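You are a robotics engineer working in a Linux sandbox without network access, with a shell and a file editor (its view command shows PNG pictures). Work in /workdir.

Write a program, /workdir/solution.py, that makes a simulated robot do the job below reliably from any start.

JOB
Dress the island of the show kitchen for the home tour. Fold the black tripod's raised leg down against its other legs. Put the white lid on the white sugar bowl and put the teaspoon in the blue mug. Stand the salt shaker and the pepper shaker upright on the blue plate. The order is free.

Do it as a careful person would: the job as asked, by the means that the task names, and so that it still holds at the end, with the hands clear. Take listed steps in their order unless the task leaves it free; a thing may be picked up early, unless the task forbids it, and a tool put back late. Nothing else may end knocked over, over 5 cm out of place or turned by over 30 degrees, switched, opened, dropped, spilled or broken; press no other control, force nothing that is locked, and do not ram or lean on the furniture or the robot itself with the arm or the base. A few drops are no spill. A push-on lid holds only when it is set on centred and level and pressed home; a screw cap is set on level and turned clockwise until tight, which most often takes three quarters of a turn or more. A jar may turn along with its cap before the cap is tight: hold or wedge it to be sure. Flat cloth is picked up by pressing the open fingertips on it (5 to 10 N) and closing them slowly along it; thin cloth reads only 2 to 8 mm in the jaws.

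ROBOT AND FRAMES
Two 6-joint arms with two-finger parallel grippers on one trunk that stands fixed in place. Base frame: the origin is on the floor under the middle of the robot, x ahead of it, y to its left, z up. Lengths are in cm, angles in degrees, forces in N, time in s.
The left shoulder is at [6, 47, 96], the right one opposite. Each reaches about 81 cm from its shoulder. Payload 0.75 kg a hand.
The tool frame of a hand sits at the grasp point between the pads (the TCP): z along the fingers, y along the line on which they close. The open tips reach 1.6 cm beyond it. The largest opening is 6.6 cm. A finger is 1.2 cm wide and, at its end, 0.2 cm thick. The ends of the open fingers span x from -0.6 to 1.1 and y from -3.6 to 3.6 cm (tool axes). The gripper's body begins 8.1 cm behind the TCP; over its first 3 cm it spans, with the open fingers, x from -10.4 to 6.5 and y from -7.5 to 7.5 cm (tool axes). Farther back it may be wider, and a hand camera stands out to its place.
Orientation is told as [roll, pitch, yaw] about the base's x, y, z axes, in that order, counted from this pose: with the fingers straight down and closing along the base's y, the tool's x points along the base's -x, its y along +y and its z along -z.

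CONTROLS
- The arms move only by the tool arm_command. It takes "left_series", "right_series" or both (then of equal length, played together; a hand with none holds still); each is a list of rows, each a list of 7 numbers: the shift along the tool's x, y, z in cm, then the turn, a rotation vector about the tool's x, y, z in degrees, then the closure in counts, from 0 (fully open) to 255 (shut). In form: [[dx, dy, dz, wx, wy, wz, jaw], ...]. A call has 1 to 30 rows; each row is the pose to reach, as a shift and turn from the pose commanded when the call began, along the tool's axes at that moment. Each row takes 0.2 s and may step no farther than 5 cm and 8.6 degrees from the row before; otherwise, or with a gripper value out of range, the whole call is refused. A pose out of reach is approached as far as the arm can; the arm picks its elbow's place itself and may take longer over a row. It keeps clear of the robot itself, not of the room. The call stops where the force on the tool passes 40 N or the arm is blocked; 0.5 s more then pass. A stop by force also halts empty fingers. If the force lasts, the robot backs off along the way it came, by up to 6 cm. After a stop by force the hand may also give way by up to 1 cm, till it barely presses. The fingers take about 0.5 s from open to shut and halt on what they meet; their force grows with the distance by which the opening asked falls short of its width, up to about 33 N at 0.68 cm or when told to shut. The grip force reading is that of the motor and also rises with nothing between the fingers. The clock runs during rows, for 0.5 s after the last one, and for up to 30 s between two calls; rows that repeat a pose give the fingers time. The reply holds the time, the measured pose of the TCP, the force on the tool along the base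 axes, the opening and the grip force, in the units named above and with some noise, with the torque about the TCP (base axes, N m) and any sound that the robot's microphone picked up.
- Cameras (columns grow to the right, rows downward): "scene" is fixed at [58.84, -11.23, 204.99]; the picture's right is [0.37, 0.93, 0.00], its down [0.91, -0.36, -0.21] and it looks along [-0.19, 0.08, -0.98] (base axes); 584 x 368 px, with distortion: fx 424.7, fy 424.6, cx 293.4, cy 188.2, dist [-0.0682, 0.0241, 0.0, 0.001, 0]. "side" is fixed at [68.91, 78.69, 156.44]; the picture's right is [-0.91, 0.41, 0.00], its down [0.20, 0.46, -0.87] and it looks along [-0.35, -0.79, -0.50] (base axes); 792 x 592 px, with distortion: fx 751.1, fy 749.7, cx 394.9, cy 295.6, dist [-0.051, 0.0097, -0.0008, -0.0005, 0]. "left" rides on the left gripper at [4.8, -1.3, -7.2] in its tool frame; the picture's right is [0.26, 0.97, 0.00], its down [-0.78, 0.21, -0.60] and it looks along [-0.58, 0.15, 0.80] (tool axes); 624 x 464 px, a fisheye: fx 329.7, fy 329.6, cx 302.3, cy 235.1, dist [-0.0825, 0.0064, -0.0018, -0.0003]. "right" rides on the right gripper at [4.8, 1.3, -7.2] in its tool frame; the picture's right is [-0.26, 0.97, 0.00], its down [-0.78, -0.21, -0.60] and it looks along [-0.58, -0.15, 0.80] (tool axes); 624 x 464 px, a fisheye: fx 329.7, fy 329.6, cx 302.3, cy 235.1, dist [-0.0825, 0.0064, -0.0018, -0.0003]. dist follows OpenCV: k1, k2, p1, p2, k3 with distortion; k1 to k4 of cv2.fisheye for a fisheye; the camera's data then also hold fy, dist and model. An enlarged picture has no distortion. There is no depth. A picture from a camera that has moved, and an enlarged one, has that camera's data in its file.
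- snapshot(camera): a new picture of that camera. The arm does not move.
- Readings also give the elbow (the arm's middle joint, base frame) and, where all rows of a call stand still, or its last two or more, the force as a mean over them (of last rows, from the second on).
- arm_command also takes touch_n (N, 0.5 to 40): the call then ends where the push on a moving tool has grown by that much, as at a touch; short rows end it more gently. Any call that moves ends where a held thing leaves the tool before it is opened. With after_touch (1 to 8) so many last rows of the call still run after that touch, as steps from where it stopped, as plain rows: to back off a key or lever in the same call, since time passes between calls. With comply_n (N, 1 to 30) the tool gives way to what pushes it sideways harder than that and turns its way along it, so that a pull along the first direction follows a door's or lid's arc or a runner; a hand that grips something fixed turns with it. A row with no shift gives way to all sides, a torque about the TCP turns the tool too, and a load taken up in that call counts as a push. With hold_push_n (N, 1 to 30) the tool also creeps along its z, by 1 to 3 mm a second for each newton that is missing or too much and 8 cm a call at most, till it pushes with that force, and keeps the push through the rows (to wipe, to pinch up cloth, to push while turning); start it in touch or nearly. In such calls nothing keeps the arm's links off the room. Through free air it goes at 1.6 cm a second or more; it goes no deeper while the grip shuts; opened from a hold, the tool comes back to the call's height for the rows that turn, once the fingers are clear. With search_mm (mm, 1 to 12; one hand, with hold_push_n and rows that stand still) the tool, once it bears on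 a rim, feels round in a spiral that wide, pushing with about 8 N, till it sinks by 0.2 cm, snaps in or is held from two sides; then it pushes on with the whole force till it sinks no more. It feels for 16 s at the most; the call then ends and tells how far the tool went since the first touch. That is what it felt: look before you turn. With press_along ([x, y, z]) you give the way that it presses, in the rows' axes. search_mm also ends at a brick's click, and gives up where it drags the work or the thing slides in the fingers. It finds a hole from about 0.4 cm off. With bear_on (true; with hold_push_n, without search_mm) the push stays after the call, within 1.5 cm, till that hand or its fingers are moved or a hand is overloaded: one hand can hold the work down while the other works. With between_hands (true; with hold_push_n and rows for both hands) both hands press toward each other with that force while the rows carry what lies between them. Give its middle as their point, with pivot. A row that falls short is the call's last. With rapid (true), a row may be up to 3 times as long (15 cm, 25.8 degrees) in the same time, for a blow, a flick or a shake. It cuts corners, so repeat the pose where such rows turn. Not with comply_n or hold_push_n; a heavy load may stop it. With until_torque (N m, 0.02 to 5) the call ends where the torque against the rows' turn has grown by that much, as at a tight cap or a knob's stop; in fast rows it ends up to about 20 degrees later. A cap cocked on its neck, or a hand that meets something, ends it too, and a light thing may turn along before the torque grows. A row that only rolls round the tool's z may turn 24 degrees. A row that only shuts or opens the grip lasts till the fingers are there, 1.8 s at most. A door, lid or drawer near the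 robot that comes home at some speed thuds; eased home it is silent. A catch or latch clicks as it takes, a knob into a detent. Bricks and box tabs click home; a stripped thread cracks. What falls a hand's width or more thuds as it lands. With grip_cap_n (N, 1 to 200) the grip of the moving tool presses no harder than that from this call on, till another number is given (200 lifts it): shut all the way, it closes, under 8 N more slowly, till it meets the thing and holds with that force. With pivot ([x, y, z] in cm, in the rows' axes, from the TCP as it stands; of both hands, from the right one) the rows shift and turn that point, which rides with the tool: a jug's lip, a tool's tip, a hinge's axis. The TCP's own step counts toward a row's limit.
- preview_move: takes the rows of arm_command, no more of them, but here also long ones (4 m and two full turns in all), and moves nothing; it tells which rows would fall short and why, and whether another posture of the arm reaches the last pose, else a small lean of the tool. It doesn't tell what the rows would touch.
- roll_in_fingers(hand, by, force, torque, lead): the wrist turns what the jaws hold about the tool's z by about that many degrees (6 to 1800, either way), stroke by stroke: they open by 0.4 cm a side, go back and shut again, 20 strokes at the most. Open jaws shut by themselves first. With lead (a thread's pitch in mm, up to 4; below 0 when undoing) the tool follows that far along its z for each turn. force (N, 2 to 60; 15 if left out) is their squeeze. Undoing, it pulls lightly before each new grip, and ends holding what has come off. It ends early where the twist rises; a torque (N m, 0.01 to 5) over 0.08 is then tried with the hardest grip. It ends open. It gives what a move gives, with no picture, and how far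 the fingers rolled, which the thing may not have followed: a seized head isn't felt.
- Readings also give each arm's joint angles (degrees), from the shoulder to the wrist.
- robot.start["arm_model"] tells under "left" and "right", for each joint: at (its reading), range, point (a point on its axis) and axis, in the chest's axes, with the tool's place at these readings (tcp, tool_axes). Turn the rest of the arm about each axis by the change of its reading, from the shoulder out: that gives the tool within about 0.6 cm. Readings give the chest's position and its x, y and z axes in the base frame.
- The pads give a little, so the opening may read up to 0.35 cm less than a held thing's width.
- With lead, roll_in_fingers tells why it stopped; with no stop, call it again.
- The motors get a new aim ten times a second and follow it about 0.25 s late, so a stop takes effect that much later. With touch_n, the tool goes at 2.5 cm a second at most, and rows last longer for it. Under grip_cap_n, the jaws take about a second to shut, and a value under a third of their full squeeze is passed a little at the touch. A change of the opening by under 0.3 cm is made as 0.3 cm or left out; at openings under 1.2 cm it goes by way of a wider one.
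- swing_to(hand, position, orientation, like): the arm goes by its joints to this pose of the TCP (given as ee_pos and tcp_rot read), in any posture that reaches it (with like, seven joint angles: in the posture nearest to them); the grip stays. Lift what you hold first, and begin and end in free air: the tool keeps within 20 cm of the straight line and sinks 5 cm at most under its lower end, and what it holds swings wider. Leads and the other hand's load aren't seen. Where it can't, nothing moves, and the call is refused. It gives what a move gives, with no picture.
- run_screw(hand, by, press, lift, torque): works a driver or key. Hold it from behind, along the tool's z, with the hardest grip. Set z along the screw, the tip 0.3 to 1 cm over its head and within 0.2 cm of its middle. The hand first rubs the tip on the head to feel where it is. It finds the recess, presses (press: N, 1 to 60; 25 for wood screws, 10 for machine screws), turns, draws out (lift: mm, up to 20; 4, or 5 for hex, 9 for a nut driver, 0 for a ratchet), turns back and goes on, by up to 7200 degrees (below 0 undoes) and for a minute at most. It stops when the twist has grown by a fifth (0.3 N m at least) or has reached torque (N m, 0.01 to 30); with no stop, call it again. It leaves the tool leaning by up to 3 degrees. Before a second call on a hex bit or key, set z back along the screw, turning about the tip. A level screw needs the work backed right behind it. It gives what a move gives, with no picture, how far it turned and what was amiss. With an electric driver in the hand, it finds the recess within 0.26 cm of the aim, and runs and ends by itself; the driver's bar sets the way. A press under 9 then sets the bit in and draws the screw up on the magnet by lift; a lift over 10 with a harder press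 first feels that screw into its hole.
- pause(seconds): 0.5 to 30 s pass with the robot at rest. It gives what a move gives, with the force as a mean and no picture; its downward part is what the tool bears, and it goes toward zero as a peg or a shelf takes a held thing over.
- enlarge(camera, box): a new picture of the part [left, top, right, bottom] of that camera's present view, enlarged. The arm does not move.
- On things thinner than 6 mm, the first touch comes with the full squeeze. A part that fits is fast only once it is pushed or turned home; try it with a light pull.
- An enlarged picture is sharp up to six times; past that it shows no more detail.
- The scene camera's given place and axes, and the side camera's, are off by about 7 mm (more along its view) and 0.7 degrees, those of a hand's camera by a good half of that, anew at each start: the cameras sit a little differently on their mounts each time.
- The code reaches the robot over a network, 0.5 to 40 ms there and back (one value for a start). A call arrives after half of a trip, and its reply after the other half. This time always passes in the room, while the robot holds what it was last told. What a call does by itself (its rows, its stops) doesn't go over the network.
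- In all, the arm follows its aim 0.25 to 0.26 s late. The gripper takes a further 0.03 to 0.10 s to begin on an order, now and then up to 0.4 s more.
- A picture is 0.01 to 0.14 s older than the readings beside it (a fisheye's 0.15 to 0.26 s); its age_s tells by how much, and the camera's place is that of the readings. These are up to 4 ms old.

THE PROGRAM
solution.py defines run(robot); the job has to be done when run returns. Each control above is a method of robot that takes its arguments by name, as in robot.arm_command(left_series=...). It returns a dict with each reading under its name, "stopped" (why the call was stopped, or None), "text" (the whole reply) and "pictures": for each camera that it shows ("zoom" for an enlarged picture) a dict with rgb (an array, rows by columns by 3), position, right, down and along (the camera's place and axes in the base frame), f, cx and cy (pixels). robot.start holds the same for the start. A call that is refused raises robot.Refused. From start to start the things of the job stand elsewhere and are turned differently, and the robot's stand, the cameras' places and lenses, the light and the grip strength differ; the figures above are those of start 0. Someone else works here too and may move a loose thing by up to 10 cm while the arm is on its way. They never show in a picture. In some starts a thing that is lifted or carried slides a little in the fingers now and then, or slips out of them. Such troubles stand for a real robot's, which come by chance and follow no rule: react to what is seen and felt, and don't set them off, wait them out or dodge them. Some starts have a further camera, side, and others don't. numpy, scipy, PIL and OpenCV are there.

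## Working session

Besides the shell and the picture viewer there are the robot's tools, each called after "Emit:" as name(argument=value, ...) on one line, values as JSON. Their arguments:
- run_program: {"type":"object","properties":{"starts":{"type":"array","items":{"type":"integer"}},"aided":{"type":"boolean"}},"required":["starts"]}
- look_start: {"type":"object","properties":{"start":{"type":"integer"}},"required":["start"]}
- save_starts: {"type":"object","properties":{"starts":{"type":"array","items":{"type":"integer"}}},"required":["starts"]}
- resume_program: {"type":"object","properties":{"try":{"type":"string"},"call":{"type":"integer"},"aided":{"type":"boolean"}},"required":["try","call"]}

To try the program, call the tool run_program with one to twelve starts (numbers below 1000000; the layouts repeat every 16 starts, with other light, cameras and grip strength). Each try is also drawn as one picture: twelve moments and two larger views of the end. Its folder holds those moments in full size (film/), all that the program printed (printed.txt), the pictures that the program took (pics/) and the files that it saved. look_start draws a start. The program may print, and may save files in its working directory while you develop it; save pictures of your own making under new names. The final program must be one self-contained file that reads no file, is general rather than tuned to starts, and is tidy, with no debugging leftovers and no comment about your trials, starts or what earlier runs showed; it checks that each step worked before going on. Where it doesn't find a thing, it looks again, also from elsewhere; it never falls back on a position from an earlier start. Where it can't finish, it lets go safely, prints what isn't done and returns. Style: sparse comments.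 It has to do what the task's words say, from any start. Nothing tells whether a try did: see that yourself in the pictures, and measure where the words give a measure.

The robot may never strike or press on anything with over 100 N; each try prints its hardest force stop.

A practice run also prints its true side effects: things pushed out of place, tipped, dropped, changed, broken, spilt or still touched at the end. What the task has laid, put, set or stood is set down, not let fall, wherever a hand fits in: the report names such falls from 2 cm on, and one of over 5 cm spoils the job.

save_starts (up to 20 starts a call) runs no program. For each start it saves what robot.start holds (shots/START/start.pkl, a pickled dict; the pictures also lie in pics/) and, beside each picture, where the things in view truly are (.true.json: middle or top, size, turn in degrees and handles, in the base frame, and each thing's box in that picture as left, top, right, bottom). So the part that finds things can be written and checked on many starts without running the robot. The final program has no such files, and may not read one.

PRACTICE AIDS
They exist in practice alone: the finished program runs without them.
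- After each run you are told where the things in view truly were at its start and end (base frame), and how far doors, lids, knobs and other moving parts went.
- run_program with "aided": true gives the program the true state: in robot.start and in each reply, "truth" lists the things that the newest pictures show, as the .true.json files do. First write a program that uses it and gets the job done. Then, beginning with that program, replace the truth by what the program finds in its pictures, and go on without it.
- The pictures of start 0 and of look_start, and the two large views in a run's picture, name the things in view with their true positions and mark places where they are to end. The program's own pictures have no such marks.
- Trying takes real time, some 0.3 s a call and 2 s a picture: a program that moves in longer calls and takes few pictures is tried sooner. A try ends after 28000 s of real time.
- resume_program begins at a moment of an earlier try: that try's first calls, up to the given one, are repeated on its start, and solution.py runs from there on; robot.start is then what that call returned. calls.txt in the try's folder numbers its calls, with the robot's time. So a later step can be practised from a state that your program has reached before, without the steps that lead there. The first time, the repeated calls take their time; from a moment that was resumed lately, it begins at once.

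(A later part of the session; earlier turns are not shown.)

```bash
cd /workdir/dev; cat src/20_arm.py src/30_route.py
```

```text
# ---------------------------------------------------------------- arms

UPPER_ARM, FOREARM, HAND_LENGTH, UPPER_ARM_LEAN = 30.585, 30.0, 20.0, 11.22
WRIST_TO_TOOL = np.array([[0.0, 0, 1], [0, 1, 0], [-1, 0, 0]])
JOINT_LOW = np.array([-150, -70, 28, -150, 12, -168])
JOINT_HIGH = np.array([150, 66, 165, 150, 122, 168])
FULL_GAP = 6.6

# A joint rests short of its aim by SAG per N m of weight, give or take its friction.
SAG = np.array([0, 0.192, 0.1, 0, 0.3, 0])
FRICTION = np.array([0.18, 0.3, 0.2, 0.12, 0.15, 0.15])
FRICTION_PER_LOAD = np.array([0, 0.094, 0.043, 0, 0.15, 0])
# With the elbow straighter than this, opposed friction in shoulder and elbow reads as a collision.
STRETCHED = 54.0

# Calibration of an arm: joint offsets, bending per N m, camera mount, place of the shoulder.
CALIBRATION_PRIOR = np.r_[[1.5, 1, 1, 3, 3, 3], [0.08, 0.1, 0.3], [0.45] * 3, [0.25] * 3, [0.05] * 3]


class Arm:
    """One arm. Joints are waist, shoulder, elbow, forearm roll, wrist pitch and tool roll."""

    def __init__(self, robot, side):
        self.robot, self.side = robot, side
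        self.outward = 1 if side == "left" else -1
        self.signs = np.array([-self.outward, 1, 1, -self.outward, 1, -self.outward])
        start = robot.start
        self.shoulder = np.add(start["arm_model"][side]["point"][1], start["chest position"])
        self.calibration = np.zeros(len(CALIBRATION_PRIOR))
        self.sightings = []
        self.learned = {1: np.zeros(6), 0: np.zeros(6), -1: np.zeros(6)}
        self.senses = np.zeros(6, int)
        self.jaw, self.load = 0, None
        self.take_readings(start)
        self.aim, self.aim_known = self.chain(self.read)[0], False
        self.mount = self.aim.inverse() @ View(start["pictures"][side]).pose

    def chain(self, q):
        """Nominal tool pose, and a point on each joint's axis with its direction."""
        waist = rot_z(q[0])
        elbow = self.shoulder + waist @ rot_y(q[1] + UPPER_ARM_LEAN)[:, 2] * UPPER_ARM
        forearm = waist @ rot_y(q[1] + q[2] - 90)
        wrist = elbow + forearm[:, 0] * FOREARM
        rolled = forearm @ rot_x(q[3])
        tool = rolled @ rot_y(q[4]) @ rot_x(q[5]) @ WRIST_TO_TOOL
        points = np.array([self.shoulder, self.shoulder, elbow, wrist, wrist, wrist])
        axes = np.array([UP, waist[:, 1], waist[:, 1], forearm[:, 0], rolled[:, 1], tool[:, 2]])
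        return Pose(wrist + tool[:, 2] * HAND_LENGTH, tool), points, axes

    def solve(self, pose):
        """Nominal joints for a tool pose, elbow up; None if it is too far."""
        wrist = pose.p - pose.R[:, 2] * HAND_LENGTH - self.shoulder
        far = norm(wrist)
        if not 12 < far < UPPER_ARM + FOREARM - 0.02:
            return None
        lift = math.acos((UPPER_ARM ** 2 + far ** 2 - FOREARM ** 2) / (2 * UPPER_ARM * far))
        bend = math.acos((far ** 2 - UPPER_ARM ** 2 - FOREARM ** 2) / (2 * UPPER_ARM * FOREARM))
        shoulder = math.degrees(math.acos(wrist[2] / far) - lift) - UPPER_ARM_LEAN
        elbow = math.degrees(bend) + UPPER_ARM_LEAN
        m = (rot_z(heading(wrist)) @ rot_y(shoulder + elbow - 90)).T @ pose.R @ WRIST_TO_TOOL.T
        pitch = math.degrees(math.acos(np.clip(m[0, 0], -1, 1)))
        return np.array([heading(wrist), shoulder, elbow, heading([-m[2, 0], m[1, 0]]), pitch,
                         heading([m[0, 2], m[0, 1]])])

    def weights(self, q):
        """Torque of the arm's own weight about each joint, in N m."""
        tool, points, axes = self.chain(q)
        middles = np.array([(points[1] + points[2]) / 2, (points[2] + points[3]) / 2, points[3] + 8 * tool.R[:, 2]])
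        carried = np.array([[1, 1, 1]] * 2 + [[0, 1, 1]] + [[0, 0, 1]] * 3) * [0.8, 0.8, 0.9]
        levers = carried @ middles - carried.sum(1)[:, None] * points
        return 0.0981 * (axes[:, 1] * levers[:, 0] - axes[:, 0] * levers[:, 1])

    def joint_errors(self, q, calibration):
        return calibration[:6] + np.insert(calibration[6:9], [0, 2, 3], 0) * self.weights(q)

    def true_pose(self, read, calibration=None):
        calibration = self.calibration if calibration is None else calibration
        return self.chain(read + self.joint_errors(read, calibration))[0].shifted(calibration[15:])

    def camera_pose(self, read, calibration):
        return self.true_pose(read, calibration) @ self.mount.nudged(calibration[9:15])

    def joints_for(self, pose):
        """The readings at which the tool truly has this pose; None if it cannot get there."""
        q = self.solve(pose.shifted(-self.calibration[15:]))
        if q is None:
            return None
        q = q - self.joint_errors(q, self.calibration)
        return q if ((q > JOINT_LOW) & (q < JOINT_HIGH)).all() else None

    @property
    def pose(self):
        return self.true_pose(self.read)

    def take_readings(self, reply):
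        q = np.delete(reply[self.side + "_joint angles"], 2) * self.signs
        turn = Rotation.from_euler("xyz", reply[self.side + "_tcp_rot"], degrees=True).as_matrix() @ FINGERS_DOWN
        tool, points, axes = self.chain(q)
        jacobian = np.r_[np.radians(np.cross(axes, tool.p - points).T) / 0.015, axes.T / 0.1, np.eye(6) / 0.08]
        error = np.r_[(reply[self.side + "_ee_pos"] - tool.p) / 0.015, to_rotvec(turn @ tool.R.T) / 0.1, np.zeros(6)]
        self.read = q + np.linalg.lstsq(jacobian, error, rcond=None)[0]
        self.gap = reply[self.side + "_finger_gap"]

    def aim_for(self, q, senses):
        """The aim that brings the joints to rest at q when they get there turning in these senses."""
        load = self.weights(q)
        learned = np.array([self.learned[s][j] for j, s in enumerate(senses)])
        return q - SAG * load + senses * (FRICTION + FRICTION_PER_LOAD * np.abs(load)) + learned

    def swing(self, q):
        """A free-air move to an absolute pose, after which the commanded pose is known."""
        senses = np.sign(q - self.read).astype(int)
        aim = self.aim_for(q, senses)
        tool = self.chain(aim)[0]
        angles = Rotation.from_matrix(tool.R @ FINGERS_DOWN).as_euler("xyz", degrees=True)
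        self.command(self.robot.swing_to, hand=self.side, position=tool.p.tolist(), orientation=angles.tolist(),
                     like=np.insert(aim * self.signs, 2, 0).tolist())
        self.aim, self.aim_known, self.senses = tool, True, senses

    def command(self, control, **arguments):
        try:
            reply = control(**arguments)
        except self.robot.Refused as refusal:
            raise Trouble(f"the {self.side} arm refused: {refusal}") from refusal
        self.take_readings(reply)
        if reply["stopped"]:
            self.senses = np.zeros(6, int)
            self.aim, self.aim_known = self.chain(self.read - 0.6 * SAG * self.weights(self.read))[0], False
            if "left the tool" in reply["stopped"]:
                self.load = None
            raise Trouble(f"the {self.side} arm stopped: {reply['stopped']}")

    def send(self, aims):
        """Command a list of (tool pose, jaw) pairs, cut into rows and calls that the robot takes."""
        rows, last = [], self.aim
        for pose, jaw in aims:
            count = math.ceil(max(norm(pose.p - last.p) / 4.5, norm(to_rotvec(pose.R @ last.R.T)) / 8, 1e-9))
            rows += [(last.towards(pose, (k + 1) / count), jaw) for k in range(count)]
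            last = pose
        for part in np.array_split(np.arange(len(rows)), math.ceil(len(rows) / 30)):
            back = self.aim.inverse()
            steps = [(back @ rows[k][0], rows[k][1]) for k in part]
            series = [[*step.p.tolist(), *to_rotvec(step.R).tolist(), int(jaw)] for step, jaw in steps]
            self.jaw = rows[part[-1]][1]
            self.command(self.robot.arm_command, **{self.side + "_series": series})
            self.aim = rows[part[-1]][0]

    def follow(self, path, learn=True):
        """Drive the readings through a list of joint vectors, one a row, allowing for friction."""
        aims, last, senses = [], self.read, self.senses
        for q in path:
            turning = np.abs(q - last) > 0.02
            senses = np.where(turning, np.sign(q - last), senses).astype(int)
            if min(q[2], last[2]) < STRETCHED and senses[1] * senses[2] < 0:
                stairs, senses = self.stairs(last, q, senses)
                aims += stairs
            else:
                aims.append(self.aim_for(q, senses))
            last = q
        self.send([(self.chain(aim)[0], self.jaw) for aim in aims + aims[-1:] * 2])
        self.senses = senses
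        if learn and not self.aim_known:
            self.aim = self.chain(self.aim_for(self.read, senses))[0]
        elif learn:
            for j, sense in enumerate(senses):
                lesson = 0.7 * np.clip(last[j] - self.read[j], -0.5, 0.5) * abs(sense)
                self.learned[sense][j] = np.clip(self.learned[sense][j] + lesson, -0.8, 0.8)

    def hurry(self, path):
        """Follow a path through free air, twice as fast in its middle."""
        self.follow([q for k, q in enumerate(path) if k % 2 or not 3 <= k < len(path) - 6])

    def stairs(self, start, end, senses):
        """Turn shoulder and elbow by turns, the one that lifts the hand first, the other relaxed."""
        first, second = (1, 2) if senses[1] < 0 else (2, 1)
        count = math.ceil(max(min(abs(end - start)[1:3]), 0.01) / 0.6)
        aims = []
        for k in range(count):
            before, after = (start + (end - start) * share / count for share in (k, k + 1))
            halfway = after.copy()
            halfway[second] = before[second]
            for q, resting in ((halfway, second), (after, first)):
                state = np.where(np.arange(6) == resting, 0, senses)
                aims += [self.aim_for(q, state)] * 2
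        return aims, state

    def line(self, goal, step=1.0):
        """Joint vectors along the straight line to a pose, slowing toward its end."""
        here = self.pose
        length = max(norm(goal.p - here.p) / step, norm(to_rotvec(goal.R @ here.R.T)) / (4 * step))
        count = math.ceil(length + 1.5) if length > 0.3 else 1
        shares = 1 - np.linspace(1, 0, count + 1)[1:] ** 1.5
        path = [self.joints_for(here.towards(goal, share)) for share in shares]
        if any(q is None for q in path) or np.abs(np.diff([self.read] + path, axis=0)).max() > 40:
            raise Trouble(f"the {self.side} arm cannot move straight there")
        return path

    def move(self, goal, step=1.0, within=None, learn=True):
        """Move straight to a pose; with within, correct until the tool is that near."""
        self.follow(self.line(goal, step), learn)
        for _ in range(3 if within else 0):
            if norm(goal.p - self.pose.p) < within:
                break
            self.follow(self.line(goal), learn)

    def open_to(self, gap, rows=1):
        jaws = np.linspace(self.jaw, 255 * (1 - gap / FULL_GAP), rows + 1)[1:]
        self.send([(self.aim, round(jaw)) for jaw in jaws])

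    def picture(self):
        """A picture of the hand camera, and the readings that go with it."""
        view = View(self.robot.snapshot(camera=self.side)["pictures"][self.side])
        return view, self.solve(view.pose @ self.mount.inverse())

    def sight_errors(self, calibration, move_points=None):
        """By how much the matched rays miss their points on the counter, in standard deviations."""
        errors = []
        for read, rays, points in self.sightings:
            camera = self.camera_pose(read, calibration)
            towards = ((move_points(points) if move_points else points) - camera.p) @ camera.R
            spread = np.hypot(0.0015, 0.04 / norm(towards))
            miss = (unit(towards) - rays) / spread[:, None]
            errors.append((miss / (1 + np.square(miss).mean() / 4) ** 0.25).ravel())
        return np.concatenate(errors + [calibration / CALIBRATION_PRIOR])

    def refit(self):
        self.calibration = least_squares(self.sight_errors, self.calibration, x_scale=CALIBRATION_PRIOR, max_nfev=8).x

    def sight(self, grain, view, read, rough=False):
        """Keep what a picture shows of the counter's grain, if anything."""
        found = grain.locate(view.placed(self.camera_pose(read, self.calibration)), rough)
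        if found:
            self.sightings.append((read, *found))
        return found is not None

    def look(self, grain):
        """A new picture at the camera's true pose; it also refines the calibration."""
        view, read = self.picture()
        if self.sight(grain, view, read):
            self.refit()
        return view.placed(self.camera_pose(read, self.calibration))


def calibrate_overhead(arms, given, mapped):
    """Fit the overhead camera's pose, near the given one, together with both arms.

    The arms' sightings refer to a map that was made with the camera at mapped.
    """
    prior = np.array([0.5, 0.5, 1.0, 0.5, 0.5, 0.5])

    def mover(change):
        pose = given.nudged(change)
        return lambda points: meet_plane(pose.p, (points - mapped.p) @ mapped.R @ pose.R.T, TOP)

    def errors(x):
        parts = [arm.sight_errors(c, mover(x[:6])) for arm, c in zip(arms, np.split(x[6:], len(arms)))]
        return np.concatenate(parts + [x[:6] / prior])

    start = np.concatenate([mapped.p - given.p, to_rotvec(mapped.R @ given.R.T)] + [arm.calibration for arm in arms])
    x = least_squares(errors, start, x_scale=np.r_[prior, np.tile(CALIBRATION_PRIOR, len(arms))], max_nfev=15).x
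    for arm, calibration in zip(arms, np.split(x[6:], len(arms))):
        arm.calibration = calibration
        arm.sightings = [(read, rays, mover(x[:6])(points)) for read, rays, points in arm.sightings]
    return given.nudged(x[:6])


def calibrate(arms, mosaic, pictures):
    """Match each arm's pictures roughly, then all anew from the joint fit; returns the overhead camera's pose."""
    pose = mosaic.pose
    for rough in (True, False):
        grain = GrainMap(mosaic.placed(pose))
        for arm, its_pictures in zip(arms, pictures):
            arm.sightings = []
            for view, read in its_pictures:
                if arm.sight(grain, view, read, rough) and rough:
                    arm.refit()
        pose = calibrate_overhead(arms, mosaic.pose, pose)
    return pose


# ---------------------------------------------------------------- keeping clear

# Cross-sections of a finger: tool z, lowest and highest x, inner and outer y beyond half the gap.
FINGER = np.array([[1.6, -0.25, 0.85, 0.0, 0.25], [0.0, -0.9, 1.25, 0.1, 0.8], [-2.0, -1.6, 1.7, 0.25, 1.75],
                   [-4.0, -2.35, 2.6, 0.4, 2.5], [-5.5, -2.75, 2.75, 0.5, 2.65], [-7.0, -2.1, 2.1, 0.5, 2.65]])


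def box_points(*ranges, spacing=1.5):
    axes = [np.linspace(low, high, math.ceil((high - low) / spacing) + 1) for low, high in ranges]
    points = np.array(list(itertools.product(*axes)))
    return points[(points[..., None] == np.array(ranges)).any((1, 2))]


HAND_PARTS = [box_points((-2.2, 2.2), (-7.5, 7.5), (-10.5, -8.1), spacing=2.2),
              box_points((-3.4, 3.4), (-2.6, 2.6), (-22, -10), spacing=2.6),
              box_points((-11, -5), (-2.5, 2.5), (-14, -9), spacing=2.5),
              box_points((4.2, 6.4), (-2.3, 2.3), (-8.8, -7.0), spacing=2.3)]


def finger_parts(gap):
    depths = np.r_[1.6, 0.8, np.arange(0, -7.1, -1)]
    sections = list(zip(depths, *(np.interp(-depths, -FINGER[:, 0], FINGER[:, k]) for k in range(1, 5))))
    parts = []
    for side in (-1, 1):
        rings = [[[x, side * (gap / 2 + y), z] for x in (x0, x1) for y in (y0, y1)] for z, x0, x1, y0, y1 in sections]
        parts += [np.array(a + b) for a, b in zip(rings, rings[1:])]
    return parts


@functools.lru_cache
def hand_points(gap):
    return np.unique(np.concatenate(HAND_PARTS + finger_parts(gap)), axis=0)


class Obstacles:
    """Upright posts (x, y, radius, top) on a level floor."""

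    def __init__(self, posts=(), floor=TOP):
        self.posts, self.floor = np.reshape(posts, (-1, 4)), floor

    def __add__(self, other):
        return Obstacles(np.r_[self.posts, other.posts], max(self.floor, other.floor))

    @classmethod
    def around(cls, shape, pose):
        parts = [pose.apply(part) for layer in shape.layers for part in layer] + list(map(pose.apply, shape.unseen))
        middles = [(part.min(0) + part.max(0))[:2] / 2 for part in parts]
        return cls([[*c, norm(part[:, :2] - c).max(), part[:, 2].max()] for c, part in zip(middles, parts)])

    def taller(self, by):
        return Obstacles(self.posts + [0, 0, 0, by], self.floor)

    def drop(self, points):
        """How far the points can sink before one of them meets something."""
        beside, above = self.gaps(points)
        return above[beside < 0].min(initial=points[:, 2].min() - self.floor)

    def gaps(self, points):
        """How far each point is beside, and above, each post."""
        return cdist(points[:, :2], self.posts[:, :2]) - self.posts[:, 2], points[:, 2:] - self.posts[:, 3]

    def clearance(self, points, floor=True):
        beside, above = self.gaps(points)
        apart = np.hypot(np.maximum(beside, 0), np.maximum(above, 0)) + np.minimum(np.maximum(beside, above), 0)
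        return apart.min(initial=points[:, 2].min() - self.floor if floor else np.inf)

    def rise_needed(self, points, margin):
        beside, above = self.gaps(points)
        return (margin - above)[beside < margin].max(initial=max(self.floor + margin - points[:, 2].min(), 0))


def swept_points(arm, q, outline):
    """The outline that rides with the tool, and the underside of the forearm."""
    _, joints, axes = arm.chain(q)
    forearm = np.linspace(joints[2], joints[3], 9)[:, None] + 2.5 * np.outer((-1, 0, 1), axes[2]) - 3.5 * UP
    return np.r_[arm.true_pose(q).apply(outline), forearm.reshape(-1, 3)]


def joint_path(arm, start, end):
    count = math.ceil(max(np.abs(end - start).max() / 6, norm(arm.true_pose(end).p - arm.true_pose(start).p) / 2, 1))
    return list(np.linspace(start, end, count + 1)[1:])


def straight_path(arm, start, end):
    a, b = arm.true_pose(start), arm.true_pose(end)
    count = math.ceil(max(norm(b.p - a.p) / 1.5, norm(to_rotvec(b.R @ a.R.T)) / 4, 1))
    path = [arm.joints_for(a.towards(b, (k + 1) / count)) for k in range(count - 1)] + [end]
    smooth = all(q is not None for q in path) and np.abs(np.diff([start] + path, axis=0)).max() < 25
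    return path if smooth else None


def raised(arm, q, rise):
    """Joints that hold the tool this much higher, drawn in or tipped up where needed."""
    if rise < 0.05:
        return q
    pose = arm.true_pose(q)
    out = unit((pose.p - arm.shoulder) * [1, 1, 0])
    for tip, back in itertools.product((0, 5, 10, 20, 35, -10), (0, 1, 2, 4, 7)):
        higher = arm.joints_for(pose.nudged(np.r_[UP * rise - back * out, tip * np.cross(out, UP)]))
        if higher is not None and higher[2] > min(q[2], STRETCHED) - 8 and np.abs(higher - q).max() < 90:
            return higher
    return None


def route(arm, start, end, obstacles, outline, margin=1.8, level=False):
    """A way between two joint vectors that rises only as far as it must; with level, in a straight line."""
    way = (straight_path if level else joint_path)(arm, start, end)
    if way is None:
        return None
    way = [start] + way
    clouds = [swept_points(arm, q, outline) for q in way]
    ends = [min(margin, obstacles.clearance(clouds[k])) for k in (0, -1)]
    travel = np.r_[0, np.cumsum(norm(np.diff(clouds, axis=0)).max(1))]
    margins = np.minimum(margin, np.minimum(ends[0] + 0.4 * travel, ends[1] + 0.4 * (travel[-1] - travel)))
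    for extra in (-0.1, 0.8, 2.0):
        rises = np.array([obstacles.rise_needed(cloud, m + extra) for cloud, m in zip(clouds, margins)])
        rises = (ndimage.maximum_filter1d(rises, 3) - 0.8 * np.abs(travel - travel[:, None])).max(1)
        stops = [start] + [raised(arm, q, rise) for q, rise in zip(way, rises)] + [end]
        if any(q is None for q in stops):
            return None
        path = [q for a, b in zip(stops, stops[1:]) for q in straight_path(arm, a, b) or joint_path(arm, a, b)]
        if min(obstacles.clearance(swept_points(arm, q, outline)) for q in path) > min(*ends, 0.7 * margin) - 0.2:
            return path
    return None
```

```bash
cd /workdir/dev; cat src/50_plan.py; cat build.sh
```

```text
# ---------------------------------------------------------------- planning

STAND_OFF, LIFT = 5.0, 1.8
PAD_X = 0.3
YAWS = range(0, 360, 15)


def grip_at(point, axes, depth):
    """The tool's pose, in a thing's frame, that has this point on the pads at tool z = depth."""
    return Pose(point - axes @ [PAD_X, 0, depth], axes)


def spoon_grip(lean, roll):
    """The handle's edges pinched with the fingertips, which lean toward the spoon's bowl."""
    height = 0.55 * math.sin(math.radians(abs(lean))) - 0.04
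    return grip_at(np.array([-3.2, 0, height]), hand_axes(0, lean, roll), 1.6)


def overturned(shape, slope):
    axes = rot_y(slope) @ rot_x(180)
    return Pose(-(shape.points @ axes[2]).min() * UP, axes)


@dataclass
class Cargo:
    """A kind of thing to carry."""
    name: str
    shape: Shape
    spine: list  # two points on its long axis
    width: float
    held_gaps: tuple  # the least and the most that the fingers read while they hold it
    wide: float  # the openings to take it and to leave it
    loose: float
    slides: tuple  # how far it may slide along and across its spine, and pivot
    doubt: float  # by how much a fit must improve to show that it has
    slack: float  # how far from its place it may be let go
    grips: list  # (tool pose in its frame, cost) pairs
    lies: tuple = (Pose(np.zeros(3)),)  # the ways in which it can rest, the usual one first


LID_CARGO = Cargo(
    "lid", LID, [(0, 0, 0), (0, 0, 4)], width=1.9, held_gaps=(0.7, 2.4), wide=4.6, loose=3.6,
    slides=(0.7, 0.9, 25), doubt=0.17, slack=0.35,
    grips=[(grip_at(KNOB_HEIGHT * UP, hand_axes(0, tilt), 0.75), ((tilt - 45) / 18) ** 2)
           for tilt in (15, 30, 45, 54, 60, 64)])
SPOON_CARGO = Cargo(
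    "teaspoon", SPOON, [(7, 0, 0.7), (-3.2, 0, 0.45)], width=0.8, held_gaps=(0.3, 1.2), wide=3.2, loose=2.4,
    slides=(2.5, 0.4, 30), doubt=0.2, slack=1.5,
    grips=[(spoon_grip(lean, roll), ((lean - 28) / 35) ** 2)
           for lean in (-35, -20, 0, 24, 35, 46) for roll in (0, 180)],
    lies=(Pose(np.zeros(3)), overturned(SPOON, 4.4)))
SHAKER_CARGO = Cargo(
    "shaker", SHAKER, [(0, 0, 0), (0, 0, 5)], width=3.9, held_gaps=(2.5, 4.5), wide=FULL_GAP, loose=5.6,
    slides=(2.8, 0.9, 20), doubt=0.1, slack=0.7,
    grips=[(grip_at(height * UP, hand_axes(0, tilt), 0.3), ((tilt - 50) / 18) ** 2 + 1.5 * (height - 4))
           for height in (4.0, 4.8) for tilt in (32, 44, 54, 61, 67)])


@dataclass
class Goal:
    """Where a thing may go, as (pose, cost) pairs, and what it goes onto.

    It arrives hover away, pauses near away, and comes down halfway between upright and its stem.
    """
    places: list
    hover: float = LIFT
    near: float = 1.1
    holder: str = None
    stem: tuple = (0, 0, 0)

    def above(self, place, height):
        return place.shifted(height * unit(UP + place.R @ self.stem))


def upright_places(spot, cost=0.0):
    return [(Pose(spot, rot_z(yaw)), cost) for yaw in YAWS]


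def on_bowl(arms, things):
    """Level, or tipped a little for the sake of reach."""
    level = upright_places(things.bowl.p + LID_SEAT * UP)
    return Goal(level + [(pose @ Pose(0.25 * UP, rot_y(-4)), 1.0) for pose, _ in level], hover=2.4, holder="bowl")


def in_mug(arms, things):
    """Bowl end just over the mug's floor, handle leaning toward the rim."""
    places = []
    for lean, short in itertools.product((-22, -12, 12, 22), (0.4, 1.0)):
        points = SPOON.points @ rot_y(90 - lean).T
        height = MUG_FLOOR + short - points[:, 2].min()
        at_rim = points[np.abs(points[:, 2] + height - MUG_RIM).argmin(), 0]
        rest = Pose(np.array([-np.sign(lean) * (MUG_MOUTH - 1.6) - at_rim, 0, height]), rot_y(90 - lean))
        places += [(Pose(things.mug.p, rot_z(yaw)) @ rest, 0.5 * (abs(lean) < 20) + 4 * (short - 0.4)) for yaw in YAWS]
    return Goal(places, hover=11.0, near=9.5, holder="mug", stem=(-1, 0, 0))


def on_plate(arms, things):
    """Clear of a shaker that is on the plate already, or else leaving room for the second one opposite."""
    spots = [things.plate.p + rot_z(yaw) @ [2.9, 0, PLATE_FLOOR] for yaw in range(0, 360, 30)]
    standing = [shaker for shaker in things.shakers if things.on_plate(shaker)]
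    places = []
    for spot, opposite in zip(spots, np.roll(spots, len(spots) // 2, 0)):
        if not standing:
            taken = things.obstacles(*things.shakers) + Obstacles.around(SHAKER, Pose(spot))
            goal = Goal(upright_places(opposite))
            later = [cost + stance.cost for arm, (grip, cost) in itertools.product(arms, SHAKER_CARGO.grips[1:5])
                     for stance in stances(arm, grip, goal, SHAKER_CARGO.loose, taken, keep=1)]
            places += upright_places(spot, min(later, default=50))
        elif min(norm((spot - other.p)[:2]) for other in standing) > 2 * SHAKER_RADIUS + 0.9:
            places += upright_places(spot)
    return Goal(places, hover=4.0, holder="plate")


def free_places(cargo, source, things):
    """Poses on the bare counter round where a thing was found, and rather farther from the edge."""
    obstacles, outline = things.obstacles(source), cargo.shape.points[::7]
    edge = min(source.apply(outline)[:, 0].min(), things.mug.p[0] - 10 if things.mug else np.inf)
    places = []
    for x, y in itertools.product((0, 4, 9), range(-12, 13, 4)):
        for yaw in range(0, 360, 30):
            pose = Pose(np.r_[source.p[:2] + (x, y), TOP + 0.2], rot_z(heading(source.R[:, 0]) + yaw))
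            points = pose.apply(outline)
            inland = points[:, 0].min() - edge
            if inland > -0.3 and obstacles.clearance(points, floor=False) > 1.5:
                places.append((pose, math.hypot(x, y) / 12 + max(2 - inland, 0)))
    return places


def laid_down(cargo, places, **details):
    return Goal([(pose @ lie, cost) for pose, cost in places for lie in cargo.lies], **details)


def backed(tool, by=STAND_OFF):
    return tool.shifted(-by * tool.R[:, 2])


def strain(q):
    """Grows as the arm stretches, the wrist straightens, or a joint nears its limit."""
    excess = [(57 - q[2]) / 9, (28 - q[4]) / 6, (q[4] - 112) / 6, (abs(q[3]) - 115) / 20, (abs(q[5]) - 145) / 15]
    return np.square(np.maximum(excess, 0)).sum() + 0.3 * (q[3] / 90) ** 2 if q[2] > 34 else np.inf


def crowding(clearance, wanted=2.0, least=0.35):
    return 4 * (max(wanted - clearance, 0) / (wanted - least)) ** 2 if clearance > least else np.inf


@dataclass
class Stance:
    """A way to have the hand at a thing: the joints there, backed off, and above."""
    cost: float
    thing: Pose
    joints: list


def stances(arm, grip, goal, gap, obstacles, keep=6):
    """The best stances with this grip on a thing at any of the goal's places."""
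    hand, found = hand_points(gap), []
    for pose, cost in goal.places:
        tool = pose @ grip
        q = arm.joints_for(tool)
        if q is not None and strain(q) < np.inf:
            joints = [q, arm.joints_for(backed(tool)), arm.joints_for(goal.above(pose, goal.hover) @ grip)]
            if all(other is not None and np.abs(other - q).max() < 50 for other in joints):
                found.append(Stance(cost + max(map(strain, joints)), pose, joints))
    best = []
    for stance in sorted(found, key=lambda stance: stance.cost):
        if len(best) >= keep and stance.cost > best[keep - 1].cost:
            break
        heights = (stance.thing @ grip).apply(hand)[:, 2] - TOP
        clearance = min(obstacles.clearance(swept_points(arm, q, hand), floor=False) for q in stance.joints)
        stance.cost += crowding(clearance) + crowding(heights[hand[:, 2] < -3].min(), wanted=1.5, least=0.5)
        stance.cost += crowding(heights.min(), wanted=-0.1, least=-0.25)
        best = sorted(best + [stance], key=lambda stance: stance.cost)
    return [stance for stance in best[:keep] if stance.cost < np.inf]


def laden(cargo, grip):
    """The outline of the hand with a thing in it."""
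    return np.r_[hand_points(cargo.width), grip.inverse().apply(cargo.shape.points[::5])]


def wrist_turn(start, end):
    return (np.abs(start - end)[3:].max() / 120) ** 2


def carry_route(arm, cargo, grip, start, end, obstacles):
    """Low over the bare counter, and over things with room for the cargo to slide in the fingers."""
    return route(arm, start, end, obstacles.taller(1.0), laden(cargo, grip), level=cargo.shape.round)


@dataclass
class Transfer:
    cost: float
    arm: Arm
    source: Pose
    grip: Pose
    pick: Stance
    place: Stance
    goal: Goal
    approach: list = None


def picks_of(arm, cargo, grip, source, obstacles, keep=6):
    turns = [(source @ Pose(np.zeros(3), rot_z(yaw)), 0) for yaw in (YAWS if cargo.shape.round else [0])]
    return stances(arm, grip, Goal(turns), cargo.wide, obstacles, keep)


def plan_transfer(arms, cargo, sources, goal, things):
    """The cheapest way to take one of the sources to the goal, or None."""
    options = []
    for source in sources:
        others = things.obstacles(source)
        for arm, (grip, cost) in itertools.product(arms, cargo.grips):
            picks = picks_of(arm, cargo, grip, source, others)
            ends = stances(arm, grip, goal, cargo.loose, others, keep=12) if picks else []
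            options += [Transfer(cost + pick.cost + place.cost + wrist_turn(pick.joints[2], place.joints[2]),
                                 arm, source, grip, pick, place, goal) for pick in picks for place in ends]
    for option in sorted(options, key=lambda option: option.cost)[:150]:
        arm, pick, others = option.arm, option.pick, things.obstacles(option.source)
        if carry_route(arm, cargo, option.grip, pick.joints[2], option.place.joints[2], others):
            option.approach = route(arm, arm.read, pick.joints[1], things.obstacles(), hand_points(cargo.wide), 4.0)
            if option.approach:
                return option
    return None


def plan_staging(arms, cargo, source, goal, things):
    """A way to lay a thing elsewhere on the counter, from where it is easy to take it to the goal."""
    others = things.obstacles(source)
    finishes = [(arm, grip, cost + end.cost) for arm, (grip, cost) in itertools.product(arms, cargo.grips)
                for end in stances(arm, grip, goal, cargo.loose, others, keep=1)]
    places = []
    for pose, cost in free_places(cargo, source, things):
        onward = [rest + pick.cost for arm, grip, rest in finishes
                  for pick in stances(arm, grip, Goal([(pose, 0)]), cargo.wide, others)]
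        if onward:
            places.append((pose, cost + min(onward)))
    return plan_transfer(arms, cargo, [source], laid_down(cargo, places), things)


def plan_delivery(arm, cargo, grip, goal, obstacles):
    """A stance at the goal for what the hand holds, and the way there."""
    ends = stances(arm, grip, goal, cargo.loose, obstacles, keep=25)
    for place in sorted(ends, key=lambda place: place.cost + wrist_turn(arm.read, place.joints[2])):
        path = carry_route(arm, cargo, grip, arm.read, place.joints[2], obstacles)
        if path:
            return place, path
    raise Trouble(f"no safe way found to set the {cargo.name} down")


PRESS_LEVER = 8.0
WIDEST_OPENING = 56


def pressing(tripod, opening, axes, beyond=0.0):
    """The tool's pose with the shut fingertips on the upper leg's back, or this far beyond it."""
    leg = tripod @ leg_pose(opening)
    tips = np.concatenate([part[:4] for part in finger_parts(0) if part[0, 2] > 1.5]) @ axes.T
    lead = tips.mean(0) + leg.R[:, 2] * ((tips - tips.mean(0)) @ leg.R[:, 2]).min()
    return Pose(leg.apply([-PRESS_LEVER, 0, LEG_BACK - beyond]) - lead, axes)


def plan_fold(arms, things):
    """An arm, tool axes with which it can press the leg all the way down, and the way there."""
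    tripod, hand, options = things.tripod, hand_points(0), []
    others = things.obstacles(tripod)
    openings = (min(things.opening + 8, WIDEST_OPENING), things.opening / 2, 0)
    for arm, yaw, tilt, roll in itertools.product(arms, YAWS, (0, 15, 30, 42), (0, 180)):
        axes = hand_axes(yaw, tilt, roll)
        joints = [arm.joints_for(pressing(tripod, opening, axes)) for opening in openings]
        if any(q is None for q in joints) or np.ptp(joints, axis=0).max() > 60:
            continue
        slant = max(angle_between(-axes[:, 2], (tripod @ leg_pose(opening)).R[:, 2]) for opening in openings)
        cost = max(map(strain, joints)) + (slant / 45) ** 2
        for q, opening in zip(joints, openings):
            leg = Obstacles.around(LEG, tripod @ leg_pose(opening))
            cost += crowding(others.clearance(swept_points(arm, q, hand)))
            cost += crowding(leg.clearance(swept_points(arm, q, hand[hand[:, 2] < -3])), least=0)
        options.append((cost, arm, axes))
    for cost, arm, axes in sorted(options, key=lambda option: option[0])[:20]:
        entry = arm.joints_for(backed(pressing(tripod, openings[0], axes), 3))
        path = cost < np.inf and entry is not None and route(arm, arm.read, entry, things.obstacles(), hand, 4.0)
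        if path:
            return arm, axes, path
    raise Trouble("no safe way found to the tripod's leg")
#!/bin/bash
cd /workdir; cat dev/src/[0-9]*.py "$@" > solution.py; python -c "import solution"
```

```bash
cd /workdir; dev/build.sh dev/t_log.py; rm -rf dev/src_v18; cp -r dev/src dev/src_v18; awk 'length>120' dev/src/*.py | wc -l
```

```text
0
```

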